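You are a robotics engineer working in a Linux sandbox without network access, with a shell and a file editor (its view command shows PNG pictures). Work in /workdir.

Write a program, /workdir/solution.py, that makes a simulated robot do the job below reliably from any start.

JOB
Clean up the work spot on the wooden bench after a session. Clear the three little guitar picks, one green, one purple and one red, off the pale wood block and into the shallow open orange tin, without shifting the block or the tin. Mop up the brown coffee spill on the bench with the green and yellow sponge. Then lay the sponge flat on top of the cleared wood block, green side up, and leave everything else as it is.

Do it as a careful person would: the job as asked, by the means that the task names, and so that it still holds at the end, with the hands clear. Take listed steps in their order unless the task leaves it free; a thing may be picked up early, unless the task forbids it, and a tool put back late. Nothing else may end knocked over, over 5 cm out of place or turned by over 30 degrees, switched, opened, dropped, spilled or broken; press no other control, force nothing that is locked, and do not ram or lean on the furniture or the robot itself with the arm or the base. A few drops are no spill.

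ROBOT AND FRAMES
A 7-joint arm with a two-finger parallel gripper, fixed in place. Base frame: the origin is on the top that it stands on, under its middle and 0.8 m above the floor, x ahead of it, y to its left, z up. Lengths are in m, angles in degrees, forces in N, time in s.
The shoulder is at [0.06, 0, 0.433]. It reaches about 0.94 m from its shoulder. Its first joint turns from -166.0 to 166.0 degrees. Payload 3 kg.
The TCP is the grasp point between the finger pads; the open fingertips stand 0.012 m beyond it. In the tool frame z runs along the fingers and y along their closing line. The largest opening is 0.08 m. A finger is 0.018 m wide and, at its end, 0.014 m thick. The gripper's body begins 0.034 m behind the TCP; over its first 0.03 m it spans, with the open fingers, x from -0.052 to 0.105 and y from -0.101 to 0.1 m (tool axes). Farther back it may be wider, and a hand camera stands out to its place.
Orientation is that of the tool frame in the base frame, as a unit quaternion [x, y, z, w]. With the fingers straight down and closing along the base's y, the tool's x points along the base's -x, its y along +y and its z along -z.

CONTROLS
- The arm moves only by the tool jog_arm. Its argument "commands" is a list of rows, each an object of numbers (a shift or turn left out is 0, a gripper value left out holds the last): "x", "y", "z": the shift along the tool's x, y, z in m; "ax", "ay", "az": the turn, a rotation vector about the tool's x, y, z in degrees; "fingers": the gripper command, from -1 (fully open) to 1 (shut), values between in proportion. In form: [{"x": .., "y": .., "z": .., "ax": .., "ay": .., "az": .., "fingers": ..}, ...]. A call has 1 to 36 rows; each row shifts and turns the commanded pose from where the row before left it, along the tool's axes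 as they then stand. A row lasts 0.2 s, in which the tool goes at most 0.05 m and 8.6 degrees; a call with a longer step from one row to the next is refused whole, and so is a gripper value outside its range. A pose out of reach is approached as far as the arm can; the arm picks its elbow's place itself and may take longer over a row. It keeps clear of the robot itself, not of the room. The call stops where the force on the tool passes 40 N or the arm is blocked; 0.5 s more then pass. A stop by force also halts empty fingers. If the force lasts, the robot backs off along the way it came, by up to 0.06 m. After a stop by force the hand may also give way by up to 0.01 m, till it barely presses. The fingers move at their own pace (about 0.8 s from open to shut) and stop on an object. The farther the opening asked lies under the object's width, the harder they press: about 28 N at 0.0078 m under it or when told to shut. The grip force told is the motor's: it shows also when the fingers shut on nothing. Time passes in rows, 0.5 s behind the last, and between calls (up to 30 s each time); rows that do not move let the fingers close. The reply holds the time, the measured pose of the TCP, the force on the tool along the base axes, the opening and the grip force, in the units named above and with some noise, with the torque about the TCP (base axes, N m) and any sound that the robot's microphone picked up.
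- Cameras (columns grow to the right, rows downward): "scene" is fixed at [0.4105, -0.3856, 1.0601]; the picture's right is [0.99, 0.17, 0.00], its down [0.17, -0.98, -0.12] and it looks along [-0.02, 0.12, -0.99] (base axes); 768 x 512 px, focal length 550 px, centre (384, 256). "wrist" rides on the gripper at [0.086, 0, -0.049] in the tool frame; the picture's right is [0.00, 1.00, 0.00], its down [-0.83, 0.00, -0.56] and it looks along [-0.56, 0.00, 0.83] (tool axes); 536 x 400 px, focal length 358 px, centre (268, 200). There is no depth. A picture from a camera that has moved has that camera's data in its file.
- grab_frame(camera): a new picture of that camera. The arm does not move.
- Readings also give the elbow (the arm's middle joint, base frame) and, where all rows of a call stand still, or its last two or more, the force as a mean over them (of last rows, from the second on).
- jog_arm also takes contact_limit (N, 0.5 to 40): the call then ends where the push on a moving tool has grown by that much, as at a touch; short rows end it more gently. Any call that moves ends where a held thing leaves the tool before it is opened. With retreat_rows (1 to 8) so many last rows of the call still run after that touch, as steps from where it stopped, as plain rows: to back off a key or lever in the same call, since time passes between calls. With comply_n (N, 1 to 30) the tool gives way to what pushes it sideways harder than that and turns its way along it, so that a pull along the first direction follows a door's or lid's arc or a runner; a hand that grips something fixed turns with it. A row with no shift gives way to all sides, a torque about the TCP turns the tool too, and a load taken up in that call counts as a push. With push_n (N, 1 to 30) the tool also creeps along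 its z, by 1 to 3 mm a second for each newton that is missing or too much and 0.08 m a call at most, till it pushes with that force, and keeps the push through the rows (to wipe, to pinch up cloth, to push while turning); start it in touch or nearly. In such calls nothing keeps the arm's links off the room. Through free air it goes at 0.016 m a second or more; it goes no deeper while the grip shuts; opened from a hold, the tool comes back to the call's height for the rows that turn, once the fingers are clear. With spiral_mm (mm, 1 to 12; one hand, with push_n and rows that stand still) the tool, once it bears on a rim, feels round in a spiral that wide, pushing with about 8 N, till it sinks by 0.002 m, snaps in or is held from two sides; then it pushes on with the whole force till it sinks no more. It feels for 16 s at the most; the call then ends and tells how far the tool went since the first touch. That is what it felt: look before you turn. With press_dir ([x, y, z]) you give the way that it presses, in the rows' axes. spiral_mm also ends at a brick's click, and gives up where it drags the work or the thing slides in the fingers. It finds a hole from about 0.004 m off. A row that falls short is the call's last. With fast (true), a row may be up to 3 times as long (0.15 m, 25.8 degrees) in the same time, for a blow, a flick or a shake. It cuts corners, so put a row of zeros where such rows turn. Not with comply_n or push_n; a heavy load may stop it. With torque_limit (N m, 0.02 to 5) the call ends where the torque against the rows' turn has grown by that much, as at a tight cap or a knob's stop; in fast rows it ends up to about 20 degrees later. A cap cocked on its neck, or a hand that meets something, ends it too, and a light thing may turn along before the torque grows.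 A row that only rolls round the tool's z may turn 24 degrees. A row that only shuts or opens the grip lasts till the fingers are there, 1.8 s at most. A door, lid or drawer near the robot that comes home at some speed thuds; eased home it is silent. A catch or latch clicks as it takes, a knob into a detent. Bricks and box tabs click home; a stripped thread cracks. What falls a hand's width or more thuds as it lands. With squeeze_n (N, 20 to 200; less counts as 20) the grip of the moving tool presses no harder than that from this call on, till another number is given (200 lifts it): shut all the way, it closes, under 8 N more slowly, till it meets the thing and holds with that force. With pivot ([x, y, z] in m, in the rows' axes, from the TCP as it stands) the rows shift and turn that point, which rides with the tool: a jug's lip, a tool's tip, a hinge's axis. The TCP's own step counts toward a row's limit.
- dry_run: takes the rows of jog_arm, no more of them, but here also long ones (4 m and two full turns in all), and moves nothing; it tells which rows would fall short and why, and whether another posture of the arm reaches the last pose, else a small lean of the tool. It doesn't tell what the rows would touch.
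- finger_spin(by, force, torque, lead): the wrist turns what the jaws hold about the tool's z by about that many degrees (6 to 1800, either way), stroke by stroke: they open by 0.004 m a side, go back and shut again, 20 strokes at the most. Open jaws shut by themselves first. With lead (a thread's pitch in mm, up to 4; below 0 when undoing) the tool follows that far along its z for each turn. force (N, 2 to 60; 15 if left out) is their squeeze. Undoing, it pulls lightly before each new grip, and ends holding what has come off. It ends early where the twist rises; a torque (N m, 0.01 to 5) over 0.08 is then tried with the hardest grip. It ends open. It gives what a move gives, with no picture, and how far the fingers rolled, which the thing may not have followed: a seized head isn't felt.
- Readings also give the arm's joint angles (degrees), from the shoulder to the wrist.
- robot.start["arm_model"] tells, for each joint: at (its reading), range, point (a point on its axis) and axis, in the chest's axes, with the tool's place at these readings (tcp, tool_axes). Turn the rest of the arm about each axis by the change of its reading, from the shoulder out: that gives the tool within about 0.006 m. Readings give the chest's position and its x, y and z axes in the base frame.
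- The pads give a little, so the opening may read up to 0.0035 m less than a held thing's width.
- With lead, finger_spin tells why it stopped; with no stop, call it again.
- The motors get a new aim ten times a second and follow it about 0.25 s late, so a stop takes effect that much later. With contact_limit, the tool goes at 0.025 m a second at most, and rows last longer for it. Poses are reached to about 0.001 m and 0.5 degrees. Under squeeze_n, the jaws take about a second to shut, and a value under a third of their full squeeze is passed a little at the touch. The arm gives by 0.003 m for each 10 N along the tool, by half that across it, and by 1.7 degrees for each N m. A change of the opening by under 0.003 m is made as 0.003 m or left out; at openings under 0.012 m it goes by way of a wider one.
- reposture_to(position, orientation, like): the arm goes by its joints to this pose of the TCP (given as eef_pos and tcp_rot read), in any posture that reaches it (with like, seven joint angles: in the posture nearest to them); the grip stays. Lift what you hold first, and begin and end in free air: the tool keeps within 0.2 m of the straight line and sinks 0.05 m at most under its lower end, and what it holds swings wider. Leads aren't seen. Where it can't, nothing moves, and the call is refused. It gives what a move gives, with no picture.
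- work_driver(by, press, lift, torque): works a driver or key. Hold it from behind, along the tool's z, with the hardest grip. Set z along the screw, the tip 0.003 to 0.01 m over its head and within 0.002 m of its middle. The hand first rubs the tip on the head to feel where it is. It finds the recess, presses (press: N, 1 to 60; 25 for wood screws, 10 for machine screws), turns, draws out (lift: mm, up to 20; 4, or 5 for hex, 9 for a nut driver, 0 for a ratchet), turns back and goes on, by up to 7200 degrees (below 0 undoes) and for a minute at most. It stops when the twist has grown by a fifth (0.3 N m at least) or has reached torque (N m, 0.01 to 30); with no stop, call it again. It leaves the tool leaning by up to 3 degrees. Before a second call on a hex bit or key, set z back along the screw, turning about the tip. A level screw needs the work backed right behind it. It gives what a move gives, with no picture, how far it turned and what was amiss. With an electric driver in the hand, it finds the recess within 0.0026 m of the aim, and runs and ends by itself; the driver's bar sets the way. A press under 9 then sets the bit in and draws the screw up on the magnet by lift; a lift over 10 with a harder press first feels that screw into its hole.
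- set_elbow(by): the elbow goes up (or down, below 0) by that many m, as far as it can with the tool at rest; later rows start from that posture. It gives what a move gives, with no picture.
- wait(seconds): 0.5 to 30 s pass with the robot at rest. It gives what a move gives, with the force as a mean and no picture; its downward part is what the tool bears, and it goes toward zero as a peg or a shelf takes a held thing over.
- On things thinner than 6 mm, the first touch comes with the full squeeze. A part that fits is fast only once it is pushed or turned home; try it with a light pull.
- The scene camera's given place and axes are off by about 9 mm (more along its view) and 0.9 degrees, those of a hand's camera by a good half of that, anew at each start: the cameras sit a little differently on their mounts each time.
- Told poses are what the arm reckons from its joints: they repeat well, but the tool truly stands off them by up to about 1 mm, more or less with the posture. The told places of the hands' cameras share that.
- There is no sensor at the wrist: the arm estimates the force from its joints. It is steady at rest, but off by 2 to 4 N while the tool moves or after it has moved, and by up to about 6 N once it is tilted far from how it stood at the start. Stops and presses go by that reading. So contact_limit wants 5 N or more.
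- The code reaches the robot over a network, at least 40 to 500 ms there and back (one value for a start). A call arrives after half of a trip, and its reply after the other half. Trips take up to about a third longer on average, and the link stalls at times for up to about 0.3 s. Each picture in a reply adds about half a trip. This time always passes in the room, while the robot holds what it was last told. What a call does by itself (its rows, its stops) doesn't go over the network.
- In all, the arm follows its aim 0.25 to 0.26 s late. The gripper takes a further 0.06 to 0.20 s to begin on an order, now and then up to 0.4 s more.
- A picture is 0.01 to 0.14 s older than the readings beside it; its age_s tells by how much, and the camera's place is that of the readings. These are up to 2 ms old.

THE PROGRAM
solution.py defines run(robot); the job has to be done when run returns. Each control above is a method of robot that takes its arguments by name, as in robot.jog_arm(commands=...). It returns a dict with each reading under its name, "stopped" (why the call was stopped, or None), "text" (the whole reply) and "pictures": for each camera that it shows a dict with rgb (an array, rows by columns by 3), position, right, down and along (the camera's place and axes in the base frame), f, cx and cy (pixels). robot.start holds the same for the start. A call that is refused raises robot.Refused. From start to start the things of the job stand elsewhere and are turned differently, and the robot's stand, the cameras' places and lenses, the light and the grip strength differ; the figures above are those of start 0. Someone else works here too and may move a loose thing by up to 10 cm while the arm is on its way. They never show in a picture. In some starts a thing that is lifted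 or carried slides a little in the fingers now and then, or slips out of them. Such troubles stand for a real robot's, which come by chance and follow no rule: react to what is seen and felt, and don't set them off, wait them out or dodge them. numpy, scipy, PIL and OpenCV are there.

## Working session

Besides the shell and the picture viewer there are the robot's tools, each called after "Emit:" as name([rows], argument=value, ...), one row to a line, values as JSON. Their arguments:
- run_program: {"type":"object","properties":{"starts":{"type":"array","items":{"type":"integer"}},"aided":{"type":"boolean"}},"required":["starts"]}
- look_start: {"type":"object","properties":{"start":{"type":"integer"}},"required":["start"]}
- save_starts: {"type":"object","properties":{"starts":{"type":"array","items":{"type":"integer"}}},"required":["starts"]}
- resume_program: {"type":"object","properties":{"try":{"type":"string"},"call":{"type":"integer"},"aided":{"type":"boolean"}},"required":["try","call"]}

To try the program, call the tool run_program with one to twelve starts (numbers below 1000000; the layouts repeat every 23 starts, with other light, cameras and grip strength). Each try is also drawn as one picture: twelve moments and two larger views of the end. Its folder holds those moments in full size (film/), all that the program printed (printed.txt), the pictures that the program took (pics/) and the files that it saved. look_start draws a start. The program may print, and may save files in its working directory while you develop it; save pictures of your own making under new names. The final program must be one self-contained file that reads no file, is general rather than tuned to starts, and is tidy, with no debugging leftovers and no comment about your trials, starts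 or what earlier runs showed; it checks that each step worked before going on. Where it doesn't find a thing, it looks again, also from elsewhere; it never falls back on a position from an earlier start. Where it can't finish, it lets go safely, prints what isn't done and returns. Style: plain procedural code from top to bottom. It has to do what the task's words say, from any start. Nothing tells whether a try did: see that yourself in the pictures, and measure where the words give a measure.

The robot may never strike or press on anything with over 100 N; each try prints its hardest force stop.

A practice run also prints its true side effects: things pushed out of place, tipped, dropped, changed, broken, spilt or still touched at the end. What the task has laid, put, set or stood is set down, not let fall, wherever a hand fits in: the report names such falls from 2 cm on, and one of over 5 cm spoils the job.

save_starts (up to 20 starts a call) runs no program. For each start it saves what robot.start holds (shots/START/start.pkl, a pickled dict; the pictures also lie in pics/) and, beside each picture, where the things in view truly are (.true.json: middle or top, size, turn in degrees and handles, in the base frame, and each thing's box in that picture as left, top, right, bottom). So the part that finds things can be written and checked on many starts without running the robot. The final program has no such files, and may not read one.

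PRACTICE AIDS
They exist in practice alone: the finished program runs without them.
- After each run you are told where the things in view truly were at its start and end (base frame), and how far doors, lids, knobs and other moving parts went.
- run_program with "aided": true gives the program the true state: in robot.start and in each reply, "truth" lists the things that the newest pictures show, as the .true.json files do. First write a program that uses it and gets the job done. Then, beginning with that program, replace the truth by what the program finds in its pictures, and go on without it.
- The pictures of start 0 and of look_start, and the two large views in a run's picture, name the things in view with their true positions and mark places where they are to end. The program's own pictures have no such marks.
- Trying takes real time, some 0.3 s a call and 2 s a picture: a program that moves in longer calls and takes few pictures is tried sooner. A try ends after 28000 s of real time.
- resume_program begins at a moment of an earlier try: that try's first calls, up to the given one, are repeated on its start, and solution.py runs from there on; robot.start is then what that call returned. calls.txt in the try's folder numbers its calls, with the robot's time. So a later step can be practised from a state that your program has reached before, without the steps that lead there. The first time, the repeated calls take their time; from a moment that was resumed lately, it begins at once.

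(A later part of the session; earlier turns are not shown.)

Emit:
run_program(starts=[8], aided=true)

```text
start 8: the program ran to its end; ended at 52 s after 22 calls; force stops 0; side effects: none; picture: runs/008_start8/film.png
truly, at the start (base frame, m): guitar pick middle [0.526, 0.078, 0.046], turned 0.0 degrees; orange pick tin middle [0.544, 0.181, 0.01], turned 0.0 degrees; guitar pick middle [0.576, 0.078, 0.046], turned 0.0 degrees; guitar pick middle [0.636, 0.093, 0.046], turned 145.0 degrees; sponge middle [0.54, -0.085, 0.016]; wood block middle [0.576, 0.08, 0.023], turned 0.0 degrees
truly, at the end (base frame, m): guitar pick middle [0.526, 0.078, 0.046], turned 0.0 degrees; orange pick tin middle [0.544, 0.181, 0.01], turned 0.0 degrees; guitar pick middle [0.576, 0.078, 0.046], turned 0.0 degrees; guitar pick middle [0.636, 0.093, 0.046], turned 145.0 degrees; sponge middle [0.54, -0.085, 0.016]; wood block middle [0.576, 0.08, 0.023], turned 0.0 degrees; mug middle [0.24, 0.4, 0.048], turned 40.0 degrees; backup drive copy key middle [0.465, 0.282, 0.053], slid to -0.0 (shut 0.0, open 0.002); backup drive middle [0.5, 0.34, 0.025], turned 0.0 degrees; backup drive erase key middle [0.535, 0.282, 0.053], slid to -0.0 (shut 0.0, open 0.002); cell tester test key middle [0.154, 0.134, 0.031], slid to -0.0 (shut 0.0, open 0.002); rechargeable cell middle [0.303, 0.111, 0.006], turned 0.0 degrees; rechargeable cell middle [0.267, 0.111, 0.006], turned 0.0 degrees; rechargeable cell middle [0.339, 0.111, 0.006], turned 0.0 degrees; cell tester middle [0.136, 0.15, 0.014], turned 0.0 degrees; rechargeable cell middle [0.231, 0.111, 0.006], turned 0.0 degrees
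truly, parts that move: backup drive erase key slides from 0 (shut) to 2 (open) mm: -0 at the start, -0 to -0 on the way, -0 at the end; backup drive copy key slides from 0 (shut) to 2 (open) mm: -0 at the start, -0 to -0 on the way, -0 at the end; cell tester test key slides from 0 (shut) to 2 (open) mm: -0 at the start, -0 to -0 on the way, -0 at the end; metronome release switch turns from -7 (shut) to 7 (open) degrees: -7 at the start, -7 to -7 on the way, -7 at the end; metronome pendulum turns from -32 (shut) to 32 (open) degrees: -0 at the start, -0 to -0 on the way, -0 at the end
Stopped, as the arm was stopped on its way. Not done: putting the picks into the tin; mopping up the spill; laying the sponge on the block; the last check.
t 52.3 cpu 10
```

```bash
cd /workdir; ls runs/008_start8; find runs/008_start8 -name log.txt | head; cat $(find runs/008_start8 -name log.txt | head -1) | cut -c1-400 | tail -60
```

```text
calls.txt
film
film.png
job.pkl
log.txt
pics
printed.txt
solution.py
runs/008_start8/log.txt
>> survey
  = pick_clusters  -> [{xy:[0.5769,0.0836],score:5.17},{xy:[0.5153,-0.1191],score:0.5401}] (0.9s)
#1 jog_ 12  t4.3 [0.5765, 0.0841, 0.2793] y189 p-0 F [-3.4, 0.2, -0.5] op 0.0799 g 0.0 q [-8, 9, 18, 132, -4, 39, 3]   
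#2 jog_ 4  t5.8 [0.5327, 0.0755, 0.2054] y189 p-0 F [-1.3, 0.1, -0.8] op 0.0799 g 0.2 q [-8, 13, 16, 142, -8, 26, 6]   
#3 PIC wrist [('guitar', [0.526, 0.078, 0.046], 0.0), ('orange', [0.544, 0.181, 0.01], 0.0), ('guitar', [0.576, 0.078, 0.046], 0.0), ('guitar', [0.636, 0.093, 0.046], 145.0), ('sponge', [0.54, -0.085, 0.016], None), ('wood b', [0.576, 0.08, 0.023], 0.0)]
  = picks_on_block_level  -> [{yaw:-0.0929,z:0.04308,misfit:0.1806,colour:green,xy:[0.5319,0.084]},{yaw:358.6,z:0.05547,misfit:0.2117,colour:purple,xy:[0.584,0.0842]},{yaw:144.2,z:0.05481,misfit:0.2437,colour:red,xy:[0.6452,0.0947]}] (0.4s)
#4 jog_ 16  t10.7 [0.5825, 0.1075, 0.1653] y105 p-0 F [-1.0, 1.6, -1.6] op 0.0799 g 0.1 q [0, 25, 11, 130, -11, 26, 95]   
#5 PIC wrist [('guitar', [0.526, 0.078, 0.046], 0.0), ('orange', [0.544, 0.181, 0.01], 0.0), ('guitar', [0.576, 0.078, 0.046], 0.0), ('guitar', [0.636, 0.093, 0.046], 145.0), ('sponge', [0.54, -0.085, 0.016], None), ('wood b', [0.576, 0.08, 0.023], 0.0)]
  = picks_on_block_level  -> [{yaw:-0.1235,z:0.05055,misfit:0.1495,colour:purple,xy:[0.5794,0.075]},{yaw:359.7,z:0.04508,misfit:0.1647,colour:green,xy:[0.5276,0.0754]},{yaw:144.6,z:0.04722,misfit:0.1661,colour:red,xy:[0.6406,0.0853]}] (0.3s)
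#6 jog_ 20  t16.2 [0.59, 0.0816, 0.1195] y199 p-0 F [-0.9, -0.3, -0.6] op 0.0799 g 0.1 q [-8, 33, 14, 127, -21, 22, 5]   
#7 PIC wrist [('guitar', [0.526, 0.078, 0.046], 0.0), ('orange', [0.544, 0.181, 0.01], 0.0), ('guitar', [0.576, 0.078, 0.046], 0.0), ('guitar', [0.636, 0.093, 0.046], 145.0), ('sponge', [0.54, -0.085, 0.016], None), ('wood b', [0.576, 0.08, 0.023], 0.0)]
  = picks_on_block_level  -> [{yaw:-0.2403,z:0.04919,misfit:0.1088,colour:green,xy:[0.5291,0.0848]},{yaw:-0.5125,z:0.05406,misfit:0.1218,colour:purple,xy:[0.5821,0.085]},{yaw:144.6,z:0.05619,misfit:0.1775,colour:purple,xy:[0.6445,0.096]}] (0.5s)
#8 jog_ 19  t21.8 [0.5908, 0.0688, 0.165] y-75 p-0 F [-1.0, 0.4, 0.4] op 0.0799 g 0.2 q [-20, 28, 25, 128, -25, 28, -80]   
#9 PIC wrist [('guitar', [0.526, 0.078, 0.046], 0.0), ('orange', [0.544, 0.181, 0.01], 0.0), ('guitar', [0.576, 0.078, 0.046], 0.0), ('guitar', [0.636, 0.093, 0.046], 145.0), ('sponge', [0.54, -0.085, 0.016], None), ('wood b', [0.576, 0.08, 0.023], 0.0)]
  = picks_on_block_level  -> [{yaw:0.1513,z:0.05036,misfit:0.1536,colour:purple,xy:[0.5735,0.0873]},{yaw:144,z:0.04637,misfit:0.1726,colour:red,xy:[0.6343,0.0978]},{yaw:360,z:0.04353,misfit:0.1796,colour:green,xy:[0.5213,0.0874]}] (0.4s)
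  = fit_mount  -> [0.002,-0.0137,0.1172,0.0778,0.0273,0.3347] (0.1s)
  = fit_box  -> {xy:[0.6105,0.1168],yaw:14,score:4.312} (4.9s)
#10 PIC scene [('guitar', [0.526, 0.078, 0.046], 0.0), ('orange', [0.544, 0.181, 0.01], 0.0), ('guitar', [0.576, 0.078, 0.046], 0.0), ('guitar', [0.636, 0.093, 0.046], 145.0), ('sponge', [0.54, -0.085, 0.016], None), ('wood b', [0.576, 0.08, 0.023], 0.0)]
  = see_tin  -> {xy:[0.5494,0.1847],yaw:89.71,z:0,cut:False,misfit:0.4286} (0.1s)
  = see_sponge  -> {xy:[0.5501,-0.0804],yaw:83.61,z:0.045,cut:False,misfit:0.494} (0.1s)
  = see_spill  -> {xy:[0.3535,-0.1002],yaw:50.92,length:0.08617,cut:False,z:0} (0.1s)
  = see_tin  -> None (0.0s)
  = see_sponge  -> {xy:[0.5502,-0.0801],yaw:83.81,z:0.045,cut:False,misfit:0.5155} (0.1s)
  = see_spill  -> {xy:[0.3535,-0.1002],yaw:51.96,length:0.08721,cut:False,z:0} (0.1s)
  = survey  -> None (9.2s)
>> clear_picks
#11 jog_ 4  t31.0 [0.5602, 0.1621, 0.1297] y-62 p-0 F [-1.6, 0.2, -0.5] op 0.0799 g 0.1 q [-10, 33, 24, 129, -33, 24, -77]   
#12 PIC wrist [('guitar', [0.526, 0.078, 0.046], 0.0), ('orange', [0.544, 0.181, 0.01], 0.0), ('guitar', [0.576, 0.078, 0.046], 0.0), ('sponge', [0.54, -0.085, 0.016], None), ('wood b', [0.576, 0.08, 0.023], 0.0)]
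  = see_tin  -> None (0.0s)
#13 jog_ 5  t33.6 [0.5834, 0.0955, 0.2407] y-69 p-0 F [-0.7, 0.0, -1.0] op 0.0799 g 0.0 q [-24, 18, 33, 131, -17, 36, -89]   
#14 PIC wrist [('guitar', [0.526, 0.078, 0.046], 0.0), ('orange', [0.544, 0.181, 0.01], 0.0), ('guitar', [0.576, 0.078, 0.046], 0.0), ('guitar', [0.636, 0.093, 0.046], 145.0), ('sponge', [0.54, -0.085, 0.016], None), ('wood b', [0.576, 0.08, 0.023], 0.0)]
  = see_tin  -> None (0.0s)
#15 PIC scene [('guitar', [0.526, 0.078, 0.046], 0.0), ('orange', [0.544, 0.181, 0.01], 0.0), ('guitar', [0.576, 0.078, 0.046], 0.0), ('guitar', [0.636, 0.093, 0.046], 145.0), ('sponge', [0.54, -0.085, 0.016], None), ('wood b', [0.576, 0.08, 0.023], 0.0)]
  = see_tin  -> None (0.0s)
#16 jog_ 23  t40.1 [0.2211, -0.3327, 0.2813] y115 p-0 F [-1.3, -0.3, 0.6] op 0.0799 g 0.1 q [-67, -15, 3, 161, 1, 34, 0]   
#17 PIC scene [('guitar', [0.526, 0.078, 0.046], 0.0), ('orange', [0.544, 0.181, 0.01], 0.0), ('guitar', [0.576, 0.078, 0.046], 0.0), ('guitar', [0.636, 0.093, 0.046], 145.0), ('sponge', [0.54, -0.085, 0.016], None), ('wood b', [0.576, 0.08, 0.023], 0.0)]
  = see_tin  -> {xy:[0.5494,0.1847],yaw:89.73,z:0,cut:False,misfit:0.457} (0.1s)
#18 jog_ 23  t46.2 [0.5364, 0.1633, 0.1323] y246 p-0 F [-1.3, 0.9, -0.2] op 0.0799 g 0.1 q [-9, 30, 24, 133, -32, 22, -24]   
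#19 PIC wrist [('guitar', [0.526, 0.078, 0.046], 0.0), ('orange', [0.544, 0.181, 0.01], 0.0), ('guitar', [0.576, 0.078, 0.046], 0.0), ('guitar', [0.636, 0.093, 0.046], 145.0), ('sponge', [0.54, -0.085, 0.016], None), ('wood b', [0.576, 0.08, 0.023], 0.0)]
  = see_tin  -> None (0.0s)
#20 jog_ 20  t50.4 [0.2977, 0.3558, 0.279] y257 p0 F [-0.2, 1.1, -0.9] op 0.0799 g 0.1 q [-1, -10, 59, 150, 14, 36, -30] stopped in row 15: the arm was blocked; the commanded pose is now the   
>> let_go
#21 jog_ 1  t51.4 [0.2978, 0.3557, 0.2789] y257 p0 F [-0.1, 0.9, -0.8] op 0.0799 g 0.0 q [-1, -10, 59, 150, 14, 36, -30]   
#22 jog_ 1  t52.3 [0.2978, 0.3557, 0.2789] y257 p0 F [0.1, 1.1, -0.8] op 0.0799 g 0.0 q [-1, -10, 59, 150, 14, 36, -30]   
  = let_go  -> None (0.0s)
```

```bash
cd /workdir/work; cat p1_head.py p3_move.py; cat dev_tail.py build.sh
```

```text
"""Put three guitar picks into a tin, mop up a spill and lay the sponge on the wood block.

Lengths are in m and angles in degrees, in the robot's base frame; the bench top is z = 0.
"""
import itertools
import re

import cv2
import numpy as np
from scipy import ndimage
from scipy.optimize import least_squares
from scipy.spatial.transform import Rotation

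# The things of the job: length, width, height.
BLOCK = (0.160, 0.060, 0.045)
TIN = (0.095, 0.078, 0.020)
SPONGE = (0.090, 0.060, 0.032)
SCOURER = 0.007                         # thickness of the sponge's green layer
TIN_FLOOR = 0.004
TIN_WALL = 0.003
PICK_THICKNESS = 0.0015
PICK_OUTLINE = 0.001 * np.array([(0, -17.45), (7.25, -9.6), (13, 4.05), (10.9, 10.05),
                                 (0, 12.55), (-10.9, 10.05), (-13, 4.05), (-7.25, -9.6)])
PICK_COLOURS = ("green", "purple", "red")
WOOD_TINT = np.array([0.21, 0.27])      # log(red / green) and log(green / blue)

# The robot.
SHOULDER = np.array([0.06, 0.0, 0.433])
UPPER_ARM, FOREARM = 0.3266, 0.3928
WRIST_BACK, WRIST_ASIDE = 0.207, 0.088  # from the TCP to the middle of the wrist
FINGERTIP = 0.0123                      # beyond the TCP
OPEN = 0.08
CAMERA_AHEAD, CAMERA_ABOVE = 0.086, 0.049
STAND = (0.35, 0.34, 0.10)              # the plate that the arm is bolted to
STAND_PLACE = {"xy": np.array([-0.015, 0.05]), "yaw": 0.0, "z": 0.0}

# How the work is done.
HIGH = 0.28                             # a height of the TCP that clears all on the bench
SPONGE_HOLD = 0.024                     # the TCP's height over the sponge's underside
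SPONGE_SQUEEZED = 0.040
SPONGE_PITCHES = (0, 15, 25, -12)
MAP_CORNER, MAP_CELL, MAP_COUNT = np.array([-0.5, -1.0]), 0.01, (200, 160)
MAP_LEVELS = (0.0, 0.015, 0.03, 0.045, 0.06, 0.08, 0.10, 0.13, 0.17, 0.23)


class Unfinished(Exception):
    """A step can't be completed."""




# ---------------------------------------------------------------- the arm's reach and room
# A pose is [x, y, z, yaw, pitch]. Yaw is the heading of the hand's camera side, and pitch
# lifts that side, so that the fingers point towards it.

def tool_axes(poses):
    yaw, pitch = np.radians(poses[..., 3]), np.radians(poses[..., 4])
    c, s, level, tilt = np.cos(yaw), np.sin(yaw), np.cos(pitch), np.sin(pitch)
    return np.stack([np.stack([c * level, s * level, tilt], -1), np.stack([s, -c, 0 * c], -1),
                     np.stack([c * tilt, s * tilt, -level], -1)], -1)


def raised(poses, by):
    return poses + (0, 0, by, 0, 0)


def to_polar(poses):
    """Bearing and radius about the first joint, height, twist of the wrist, pitch."""
    bearing = heading(poses[..., :2] - SHOULDER[:2])
    twist = (poses[..., 3] - bearing - 45) % 360 + 45
    return np.stack([bearing, distance(poses, SHOULDER), poses[..., 2], twist, poses[..., 4]], -1)


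def from_polar(polar):
    poses = np.array(polar, float)
    poses[..., :2] = SHOULDER[:2] + polar[..., 1:2] * towards(polar[..., 0])
    poses[..., 3] += polar[..., 0]
    return poses


def radius_works(radius, z, twist, pitch):
    """Whether the elbow and the wrist stay within their limits."""
    tilt, level = np.sin(np.radians(pitch)), np.cos(np.radians(pitch))
    out, aside = tilt * np.cos(np.radians(twist)), tilt * np.sin(np.radians(twist))
    offset = WRIST_ASIDE / np.sqrt(1 - out ** 2)
    back = WRIST_BACK - offset * out
    wrist_out = np.hypot(radius - offset - back * out, back * aside)
    wrist_up = z + back * level - SHOULDER[2]
    span = np.hypot(wrist_out, wrist_up)
    bend = np.arccos(np.clip((FOREARM ** 2 + span ** 2 - UPPER_ARM ** 2) / (2 * FOREARM * span), -1, 1))
    sixth_joint = 168 - np.degrees(np.arctan2(wrist_out, wrist_up) + bend + np.arctan2(out, level))
    return (span > 0.23) & (span < 0.711) & (sixth_joint > -31) & (radius > 0.16)


def reachable(poses):
    bearing, radius, z, twist, pitch = np.moveaxis(to_polar(poses), -1, 0)
    leans_aside = np.abs(pitch * np.sin(np.radians(twist))) > np.interp(radius, (0.3, 0.45), (13, 30))
    return radius_works(radius, z, twist, pitch) & (twist > 75) & (twist < 378) & ~leans_aside


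def into_reach(polar):
    """Polar poses, each moved in or out as little as it takes to be reachable."""
    radii = np.hstack([polar[:, 1:2], np.tile(np.arange(0.16, 0.9, 0.002), (len(polar), 1))])
    works = radius_works(radii, polar[:, 2:3], polar[:, 3:4], polar[:, 4:5])
    nearest = np.where(works, np.abs(radii - polar[:, 1:2]), 9).argmin(1)
    return np.column_stack([polar[:, 0], radii[np.arange(len(polar)), nearest], polar[:, 2:]])


def body_points():
    """The gripper's body, its camera and the wrist above them, in the tool's axes."""
    return np.vstack([box_points((-0.052, 0.045), (-0.101, 0.101), (-0.066, -0.034)),
                      box_points((0.06, 0.108), (-0.032, 0.032), (-0.082, -0.034)),
                      box_points((-0.055, 0.055), (-0.06, 0.06), (-0.2, -0.1), spacing=0.04)])


def finger_points(opening):
    one = box_points((-0.009, 0.009), (opening / 2, opening / 2 + 0.014), (0.0, FINGERTIP), spacing=0.007)
    return np.vstack([one, one * (1, -1, 1)])


def place_points(poses, points):
    return poses[:, None, :3] + points @ tool_axes(poses).transpose(0, 2, 1)


def known_boxes(job):
    boxes = {"stand": (STAND_PLACE, STAND), "block": (job["block"], BLOCK),
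             "tin": (job["tin"], TIN), "sponge": (job["sponge"], SPONGE)}
    return {name: box for name, box in boxes.items() if box[0] is not None}


def map_cells():
    return MAP_CORNER + grid(np.arange(MAP_COUNT[1]), np.arange(MAP_COUNT[0])) * MAP_CELL


def note_free_space(job, view):
    """Lower the map of heights wherever the view looks through to the bare bench."""
    bare = bare_wood(dict(view, shown=view["shown"] & ~view.get("arm", np.False_)))
    cells, heights = map_cells(), job["heights"]
    for level in MAP_LEVELS:
        free = sample(view, bare, at_height(cells, level))
        heights[free] = np.minimum(heights[free], level)


def doubtful_heights(job):
    """How high things may stand at each cell of the map, leaving out the known ones."""
    cells, heights = map_cells(), job["heights"].copy()
    for thing, size in known_boxes(job).values():
        heights[outside(thing, size, cells) < 0.02] = 0.0
    if job["spill"] is not None:
        heights[distance(cells, job["spill"]["xy"]) < job["spill"]["length"] / 2 + 0.015] = 0.0
    return heights.reshape(MAP_COUNT)


def clashes(job, poses, points, margin, ignore=()):
    """For each pose: whether the tool's points meet a known thing, and their risk with others."""
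    heights, hits, risks = doubtful_heights(job), [], []
    for start in range(0, len(poses), 500):
        placed = place_points(poses[start:start + 500], points)
        hit = np.zeros(placed.shape[:2], bool)
        for name, (thing, size) in known_boxes(job).items():
            if name not in ignore:
                low = placed[..., 2] < thing["z"] + size[2] + 0.005
                hit[low] |= outside(thing, size, placed[low]) < margin
        cell = np.round((placed[..., :2] - MAP_CORNER) / MAP_CELL).astype(int)
        cell = np.clip(cell, 0, np.array(MAP_COUNT[::-1]) - 1)
        depth = heights[cell[..., 1], cell[..., 0]] - np.maximum(placed[..., 2], 0)
        hits.append(hit.any(1))
        risks.append(np.clip(depth / 0.01, 0, 1).sum(1))
    return np.concatenate(hits), np.concatenate(risks)


def rate_poses(job, poses, lower_parts, ignore=(), lift=0.035):
    """The cost of working at each pose; infinite where it's out of reach or a thing is in the way."""
    costs = np.full(len(poses), np.inf)
    index = np.flatnonzero(reachable(poses) & reachable(raised(poses, lift)))
    if len(index):
        body_hit, body_risk = clashes(job, poses[index], body_points(), 0.008, ("sponge",))
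        lower_hit, lower_risk = clashes(job, poses[index], lower_parts, 0.005, ignore)
        costs[index] = np.where(body_hit | lower_hit, np.inf, np.sqrt(body_risk + lower_risk))
    return costs


def turning_cost(job, poses):
    return np.abs(to_polar(poses)[..., 3] - to_polar(job["pose"])[3]) / 200


# ---------------------------------------------------------------- moving

def take_reading(job, reading):
    axes = Rotation.from_quat(reading["tcp_rot"]).as_matrix()
    job["reading"], job["axes"] = reading, axes
    job["pose"] = np.array([*reading["eef_pos"], heading(axes[:, 1]) + 90, np.degrees(np.arcsin(axes[2, 0]))])
    return reading


def is_gripping(job):
    return job["reading"]["gripper_force"] > 2.0


def set_opening(job, opening):
    job["opening"] = opening
    take_reading(job, job["robot"].jog_arm(commands=[{"fingers": float(1 - 2 * opening / OPEN)}]))


def make_rows(job, path, step):
    """Rows from the measured pose through the path, and for each the pose that it heads for."""
    position, axes, rows, aims = job["pose"][:3], job["axes"], [], []
    for aim, pose in enumerate(path):
        turn = Rotation.from_matrix(axes.T @ tool_axes(pose)).as_rotvec(degrees=True)
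        shift = pose[:3] - position
        count = max(1, int(np.ceil(max(np.linalg.norm(shift) / step, np.linalg.norm(turn) / 8.4))))
        for _ in range(count):
            values = (*(shift / count) @ axes, *turn / count)
            rows.append(dict(zip(("x", "y", "z", "ax", "ay", "az"), map(float, values))))
            aims.append(aim)
            axes = axes @ Rotation.from_rotvec(turn / count, degrees=True).as_matrix()
        position = pose[:3]
    return rows, aims


def follow(job, path, step=0.045, **options):
    """Move the tool through the poses; returns why it stopped short, or None."""
    for _ in range(12):
        rows, aims = make_rows(job, path, step)
        for first in range(0, len(rows), 36):
            reading = job["robot"].jog_arm(commands=rows[first:first + 36], **options)
            stopped = take_reading(job, reading)["stopped"]
            if stopped:
                break
        if not stopped or "held thing left" not in stopped:
            return stopped
        # A soft thing that shifts in the fingers stops the call too.
        if not is_gripping(job):
            return stopped
        row = re.search(r"row (\d+)", stopped)
        path = path[aims[min(first + int(row.group(1)) if row else first, len(aims) - 1)]:]
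    return stopped


def move(job, path, step=0.045):
    """Move through free air. The move ends early if the held thing is lost."""
    stopped = follow(job, path, step)
    if stopped and "held thing left" not in stopped:
        raise Unfinished("the arm was stopped on its way")
    if job["held"] is not None and not is_gripping(job):
        job["held"] = None


def touch_down(job, pose, lowest, step):
    """Lower the tool from the pose till it touches; tells whether it did."""
    bottom = raised(pose, lowest - pose[2])
    stopped = follow(job, [pose, bottom], step, contact_limit=5)
    return bool(stopped) and "held thing left" not in stopped


def rise(job, by):
    move(job, from_polar(into_reach(to_polar(raised(job["pose"], by)[None]))), step=0.025)


def route(start, goal, cruise):
    """Poses that go up to the cruising height, round the first joint and down to the goal."""
    stops = to_polar(np.array([start, start, goal, goal]))
    stops[1:3, 2] = cruise
    if abs(stops[3, 3] - stops[0, 3]) > 30:
        stops[1:3, 4] = 0.0
    stops[1:3] = into_reach(stops[1:3])
    path = []
    for one, other in zip(stops, stops[1:]):
        bearing, radius, z, twist, pitch = other - one
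        length = np.linalg.norm([np.radians(bearing) * max(one[1], other[1]), radius, z])
        turn = max(np.hypot(bearing + twist, pitch), abs(twist) / 1.5)
        if length > 0.001 or turn > 0.5:
            path.extend(np.linspace(one, other, int(np.ceil(max(length / 0.04, turn / 8))) + 1)[1:])
    return from_polar(into_reach(np.array(path or [stops[3]])))


def carried_points(job):
    fingers = finger_points(job["opening"])
    return fingers if job["held"] is None else np.vstack([fingers, job["held"]["points"]])


def travel(job, goal):
    """Go to the pose on the lowest route that is seen to be clear."""
    lowest = max(job["pose"][2], goal[2])
    heights = [lowest, *np.arange(lowest + 0.025, HIGH, 0.03), max(lowest, HIGH)]
    points = np.vstack([body_points(), carried_points(job)])
    points = np.vstack([points, points + (0, 0, 0.012)])
    routes, costs = [route(job["pose"], goal, height) for height in heights], []
    for height, path in zip(heights, routes):
        hit, risk = clashes(job, path, points, 0.01)
        costs.append(20 * hit.sum() + np.sqrt(risk.sum()) + (height - lowest) / 0.03)
    move(job, routes[int(np.argmin(costs))])


# ---------------------------------------------------------------- looking

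def wrist_view(job, picture):
    """The view of the hand's camera, without the fingers and what they hold."""
    view = make_view(picture)
    top = 155 if job["held"] is not None and job["held"]["name"] == "sponge" else 308
    view["shown"][top:] = False
    if job["opening"] == OPEN:
        view["shown"][top:, 150:385] = True
    return remount(view, job["mount"])


def scene_view(job, picture, reading):
    """The view of the fixed camera, with a generous mask of the arm."""
    view, tcp = make_view(picture), np.array(reading["eef_pos"])
    joints = [at_height(SHOULDER, STAND[2]), SHOULDER, reading["elbow"], tcp + (0, 0, WRIST_BACK), tcp + (0, 0, 0.05)]
    arm = np.zeros(view["shown"].shape, np.uint8)
    for point in np.vstack([np.linspace(one, other, 10) for one, other in zip(joints, joints[1:])]):
        depth = max((point - view["eye"]) @ view["axes"][2], 0.05)
        middle = np.clip(to_pixels(view, point), -5000, 5000).astype(int)
        cv2.circle(arm, tuple(map(int, middle)), int(view["f"] * 0.13 / depth), 1, -1)
    return dict(view, eye=view["eye"] + job["scene_shift"], arm=arm > 0)


def look(job, camera="wrist"):
    picture = job["robot"].grab_frame(camera=camera)["pictures"][camera]
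    view = wrist_view(job, picture) if camera == "wrist" else scene_view(job, picture, job["reading"])
    if job["calibrated"]:
        note_free_space(job, view)
    return view


def look_at(job, xy, level, height, twists=None, slant=32.0):
    """A picture of a place on a level by the hand's camera, with the TCP that high over it."""
    if twists is None:
        twists = np.append(np.arange(90, 361, 15), np.clip(to_polar(job["pose"])[3], 80, 370))
    bearing, drop = heading(xy - SHOULDER[:2]), height + CAMERA_ABOVE
    yaws = bearing + np.array(twists, float)
    places = xy + (drop * np.tan(np.radians(slant)) - CAMERA_AHEAD) * towards(yaws)
    polar = into_reach(to_polar(np.column_stack([at_height(places, level + height), yaws, 0 * yaws])))
    polar[:, 3] = np.clip(polar[:, 3], 78, 375)
    poses = from_polar(polar)
    sight = poses[:, :2] + CAMERA_AHEAD * towards(poses[:, 3]) - xy
    ahead = np.degrees(np.arctan2((sight * towards(poses[:, 3])).sum(1), drop)) - slant
    aside = np.degrees(np.arctan2((sight * towards(poses[:, 3] + 90)).sum(1), drop))
    hit, risk = clashes(job, poses, np.vstack([body_points(), carried_points(job)]), 0.01)
    costs = (ahead / 8) ** 2 + (aside / 20) ** 2 + 20 * hit + np.sqrt(risk) / 2 + turning_cost(job, poses)
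    travel(job, poses[np.argmin(costs)])
    return look(job)


def far_views(job, last_seen):
    """Views to search in, each taken when it is asked for: ever more of the bench."""
    if last_seen is not None:
        yield look_at(job, last_seen, 0.0, 0.24)
    yield look(job, "scene")
    middle = heading(job["scene_middle"] - SHOULDER[:2])
    for bearing in np.clip((middle - 75, middle + 75), -100, 100):
        travel(job, from_polar(np.array([bearing, 0.37, HIGH, 180, 0])))
        yield look(job, "scene")
    for twist, turns in ((180, (60, 20, -20, -60)), (360, (-50, 0, 50))):
        for bearing in np.clip(middle + np.array(turns), -100, 100):
            travel(job, from_polar(np.array([bearing, 0.4, HIGH, twist, 0])))
            yield look(job)


def look_closely(job, see, thing):
    """The thing as seen whole and from near by, with that view; None if it isn't there."""
    for height in (0.13, 0.15, 0.19):
        view = look_at(job, thing["xy"], thing["z"], height)
        aim, thing = thing["xy"], see(view)
        if thing is None:
            return None
        if not thing["cut"] and distance(thing["xy"], aim) < 0.04:
            break
    return dict(thing, view=view)


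def find(job, name, see):
    """Find a thing anew: where it was last seen, else by searching the bench."""
    last = job[name]
    found = look_closely(job, see, last) if last is not None else None
    if found is None:
        for view in far_views(job, last["xy"] if last is not None else None):
            glimpse = see(view)
            found = look_closely(job, see, dict(glimpse, z=0.0)) if glimpse is not None else None
            if found is not None:
                break
        else:
            raise Unfinished(f"the {name} wasn't found")
    job[name] = found
    return found


# ---- dev only
import time as _t, json as _j, pickle as _pk, traceback as _tb
_L=open('log.txt','w'); _T0=_t.process_time()
def _s(v,d=0):
        if 'robot' in v: return 'job'
        if 'light' in v: return 'view'
        return '{'+','.join('%s:%s'%(k,_s(x,d+1)) for k,x in v.items() if k not in('view','outline','border','tint','pixel','points','picks','whole','area'))+'}'
    if isinstance(v,np.ndarray): return str(np.round(v,4).tolist()).replace(' ','') if v.size<8 else 'arr%s'%(v.shape,)
    if isinstance(v,(list,tuple)): return '['+','.join(_s(x,d+1) for x in v[:5])+']'
    if isinstance(v,(float,np.floating)): return '%.4g'%v
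    if callable(v): return v.__name__
    return str(v)
def _log(*a): _L.write(' '.join(map(str,a))+'\n'); _L.flush()
def _wrap(n):
    f=globals()[n]
    def g(*a,**k):
        t=_t.process_time()
        if n in _ENTER: _log('>>',n)
        r=f(*a,**k)
        _log('  =',n,_s([x for x in a if not(isinstance(x,dict) and('robot' in x or 'light' in x))]) if n in _ARGS else '','->',_s(r),'(%.1fs)'%(_t.process_time()-t)); return r
    g.__name__=n; globals()[n]=g
_ENTER='survey clear_picks take_pick put_pick mop_spill take_sponge drag_sponge wipe lay_sponge find_block search_picks last_check let_go set_sponge_down'.split()
_ARGS='plan_grasp plan_wipe'.split()
for _n in _ENTER+'plan_wipe plan_release plan_drag fit_mount fit_box see_tin see_sponge see_spill see_stain see_tin_contents loose_picks picks_on_block_level pick_clusters block_is_still_there'.split(): _wrap(_n)
_pp=plan_pinch
def plan_pinch(job,pick,picks):
    r=_pp(job,pick,picks); _log('  = pinch',pick['colour'],_s(r),'skew %.0f'%abs(wrap(r[0][3]+90-pick['yaw'],180))); return r
_pg=plan_grasp
def plan_grasp(job,s,pc):
    r=_pg(job,s,pc)
    if s is job['sponge']: _log('  = grasp',_s(pc),_s(r))
    return r
class _R:
    def __init__(s,r): s._r=r; s.start=r.start; s.Refused=r.Refused; s.n=0
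    def __getattr__(s,n):
        f=getattr(s._r,n)
        def g(**k):
            r=f(**k); s.n+=1
            if n=='grab_frame':
                _log('#%d'%s.n,'PIC',k['camera'],[(t['name'][:6],t['centre'],t.get('yaw')) for t in r.get('truth',[]) if t['name'] in('guitar pick','sponge','orange pick tin','wood block')]); return r
            ax=Rotation.from_quat(r['tcp_rot']).as_matrix()
            _log('#%d'%s.n,n[:4],k.get('camera') or len(k.get('commands',[])),''.join(' '+x[:4] for x in k if x not in('commands','camera')),'t%.1f'%r['time'],r['eef_pos'],'y%.0f p%.0f'%(heading(ax[:,1])+90,np.degrees(np.arcsin(ax[2,0]))),'F',r['force'],'op',r['opening'],'g',r['gripper_force'],'q',[round(x) for x in r['joint angles']],(r['stopped'] or '')[:70], 'SHORT' if 'short' in r['text'] else '', [l for l in r['text'].split('\n') if 'sound' in l or 'heard' in l] or '')
            return r
        return g
_run=run; _JOB={}
_tr=take_reading
def take_reading(job,r):
    _JOB['job']=job; return _tr(job,r)
def run(robot):
    try: _run(_R(robot))
    except Exception: _log(_tb.format_exc()); print(_tb.format_exc()[-600:])
    j=_JOB['job']; print('t',j['reading']['time'],'cpu %.0f'%(_t.process_time()-_T0))
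    _pk.dump({k:({a:b for a,b in v.items() if a!='view'} if isinstance(v,dict) else v) for k,v in j.items() if k not in('robot','reading')},open('job.pkl','wb'))
#!/bin/bash
cd /workdir/work
cat p1_head.py p2_see.py p3_move.py p4_job.py > final.py
if [ "$1" = final ]; then cp final.py ../solution.py; else cat final.py dev_tail.py > ../solution.py; fi
python3 -m py_compile ../solution.py && wc -l final.py
```

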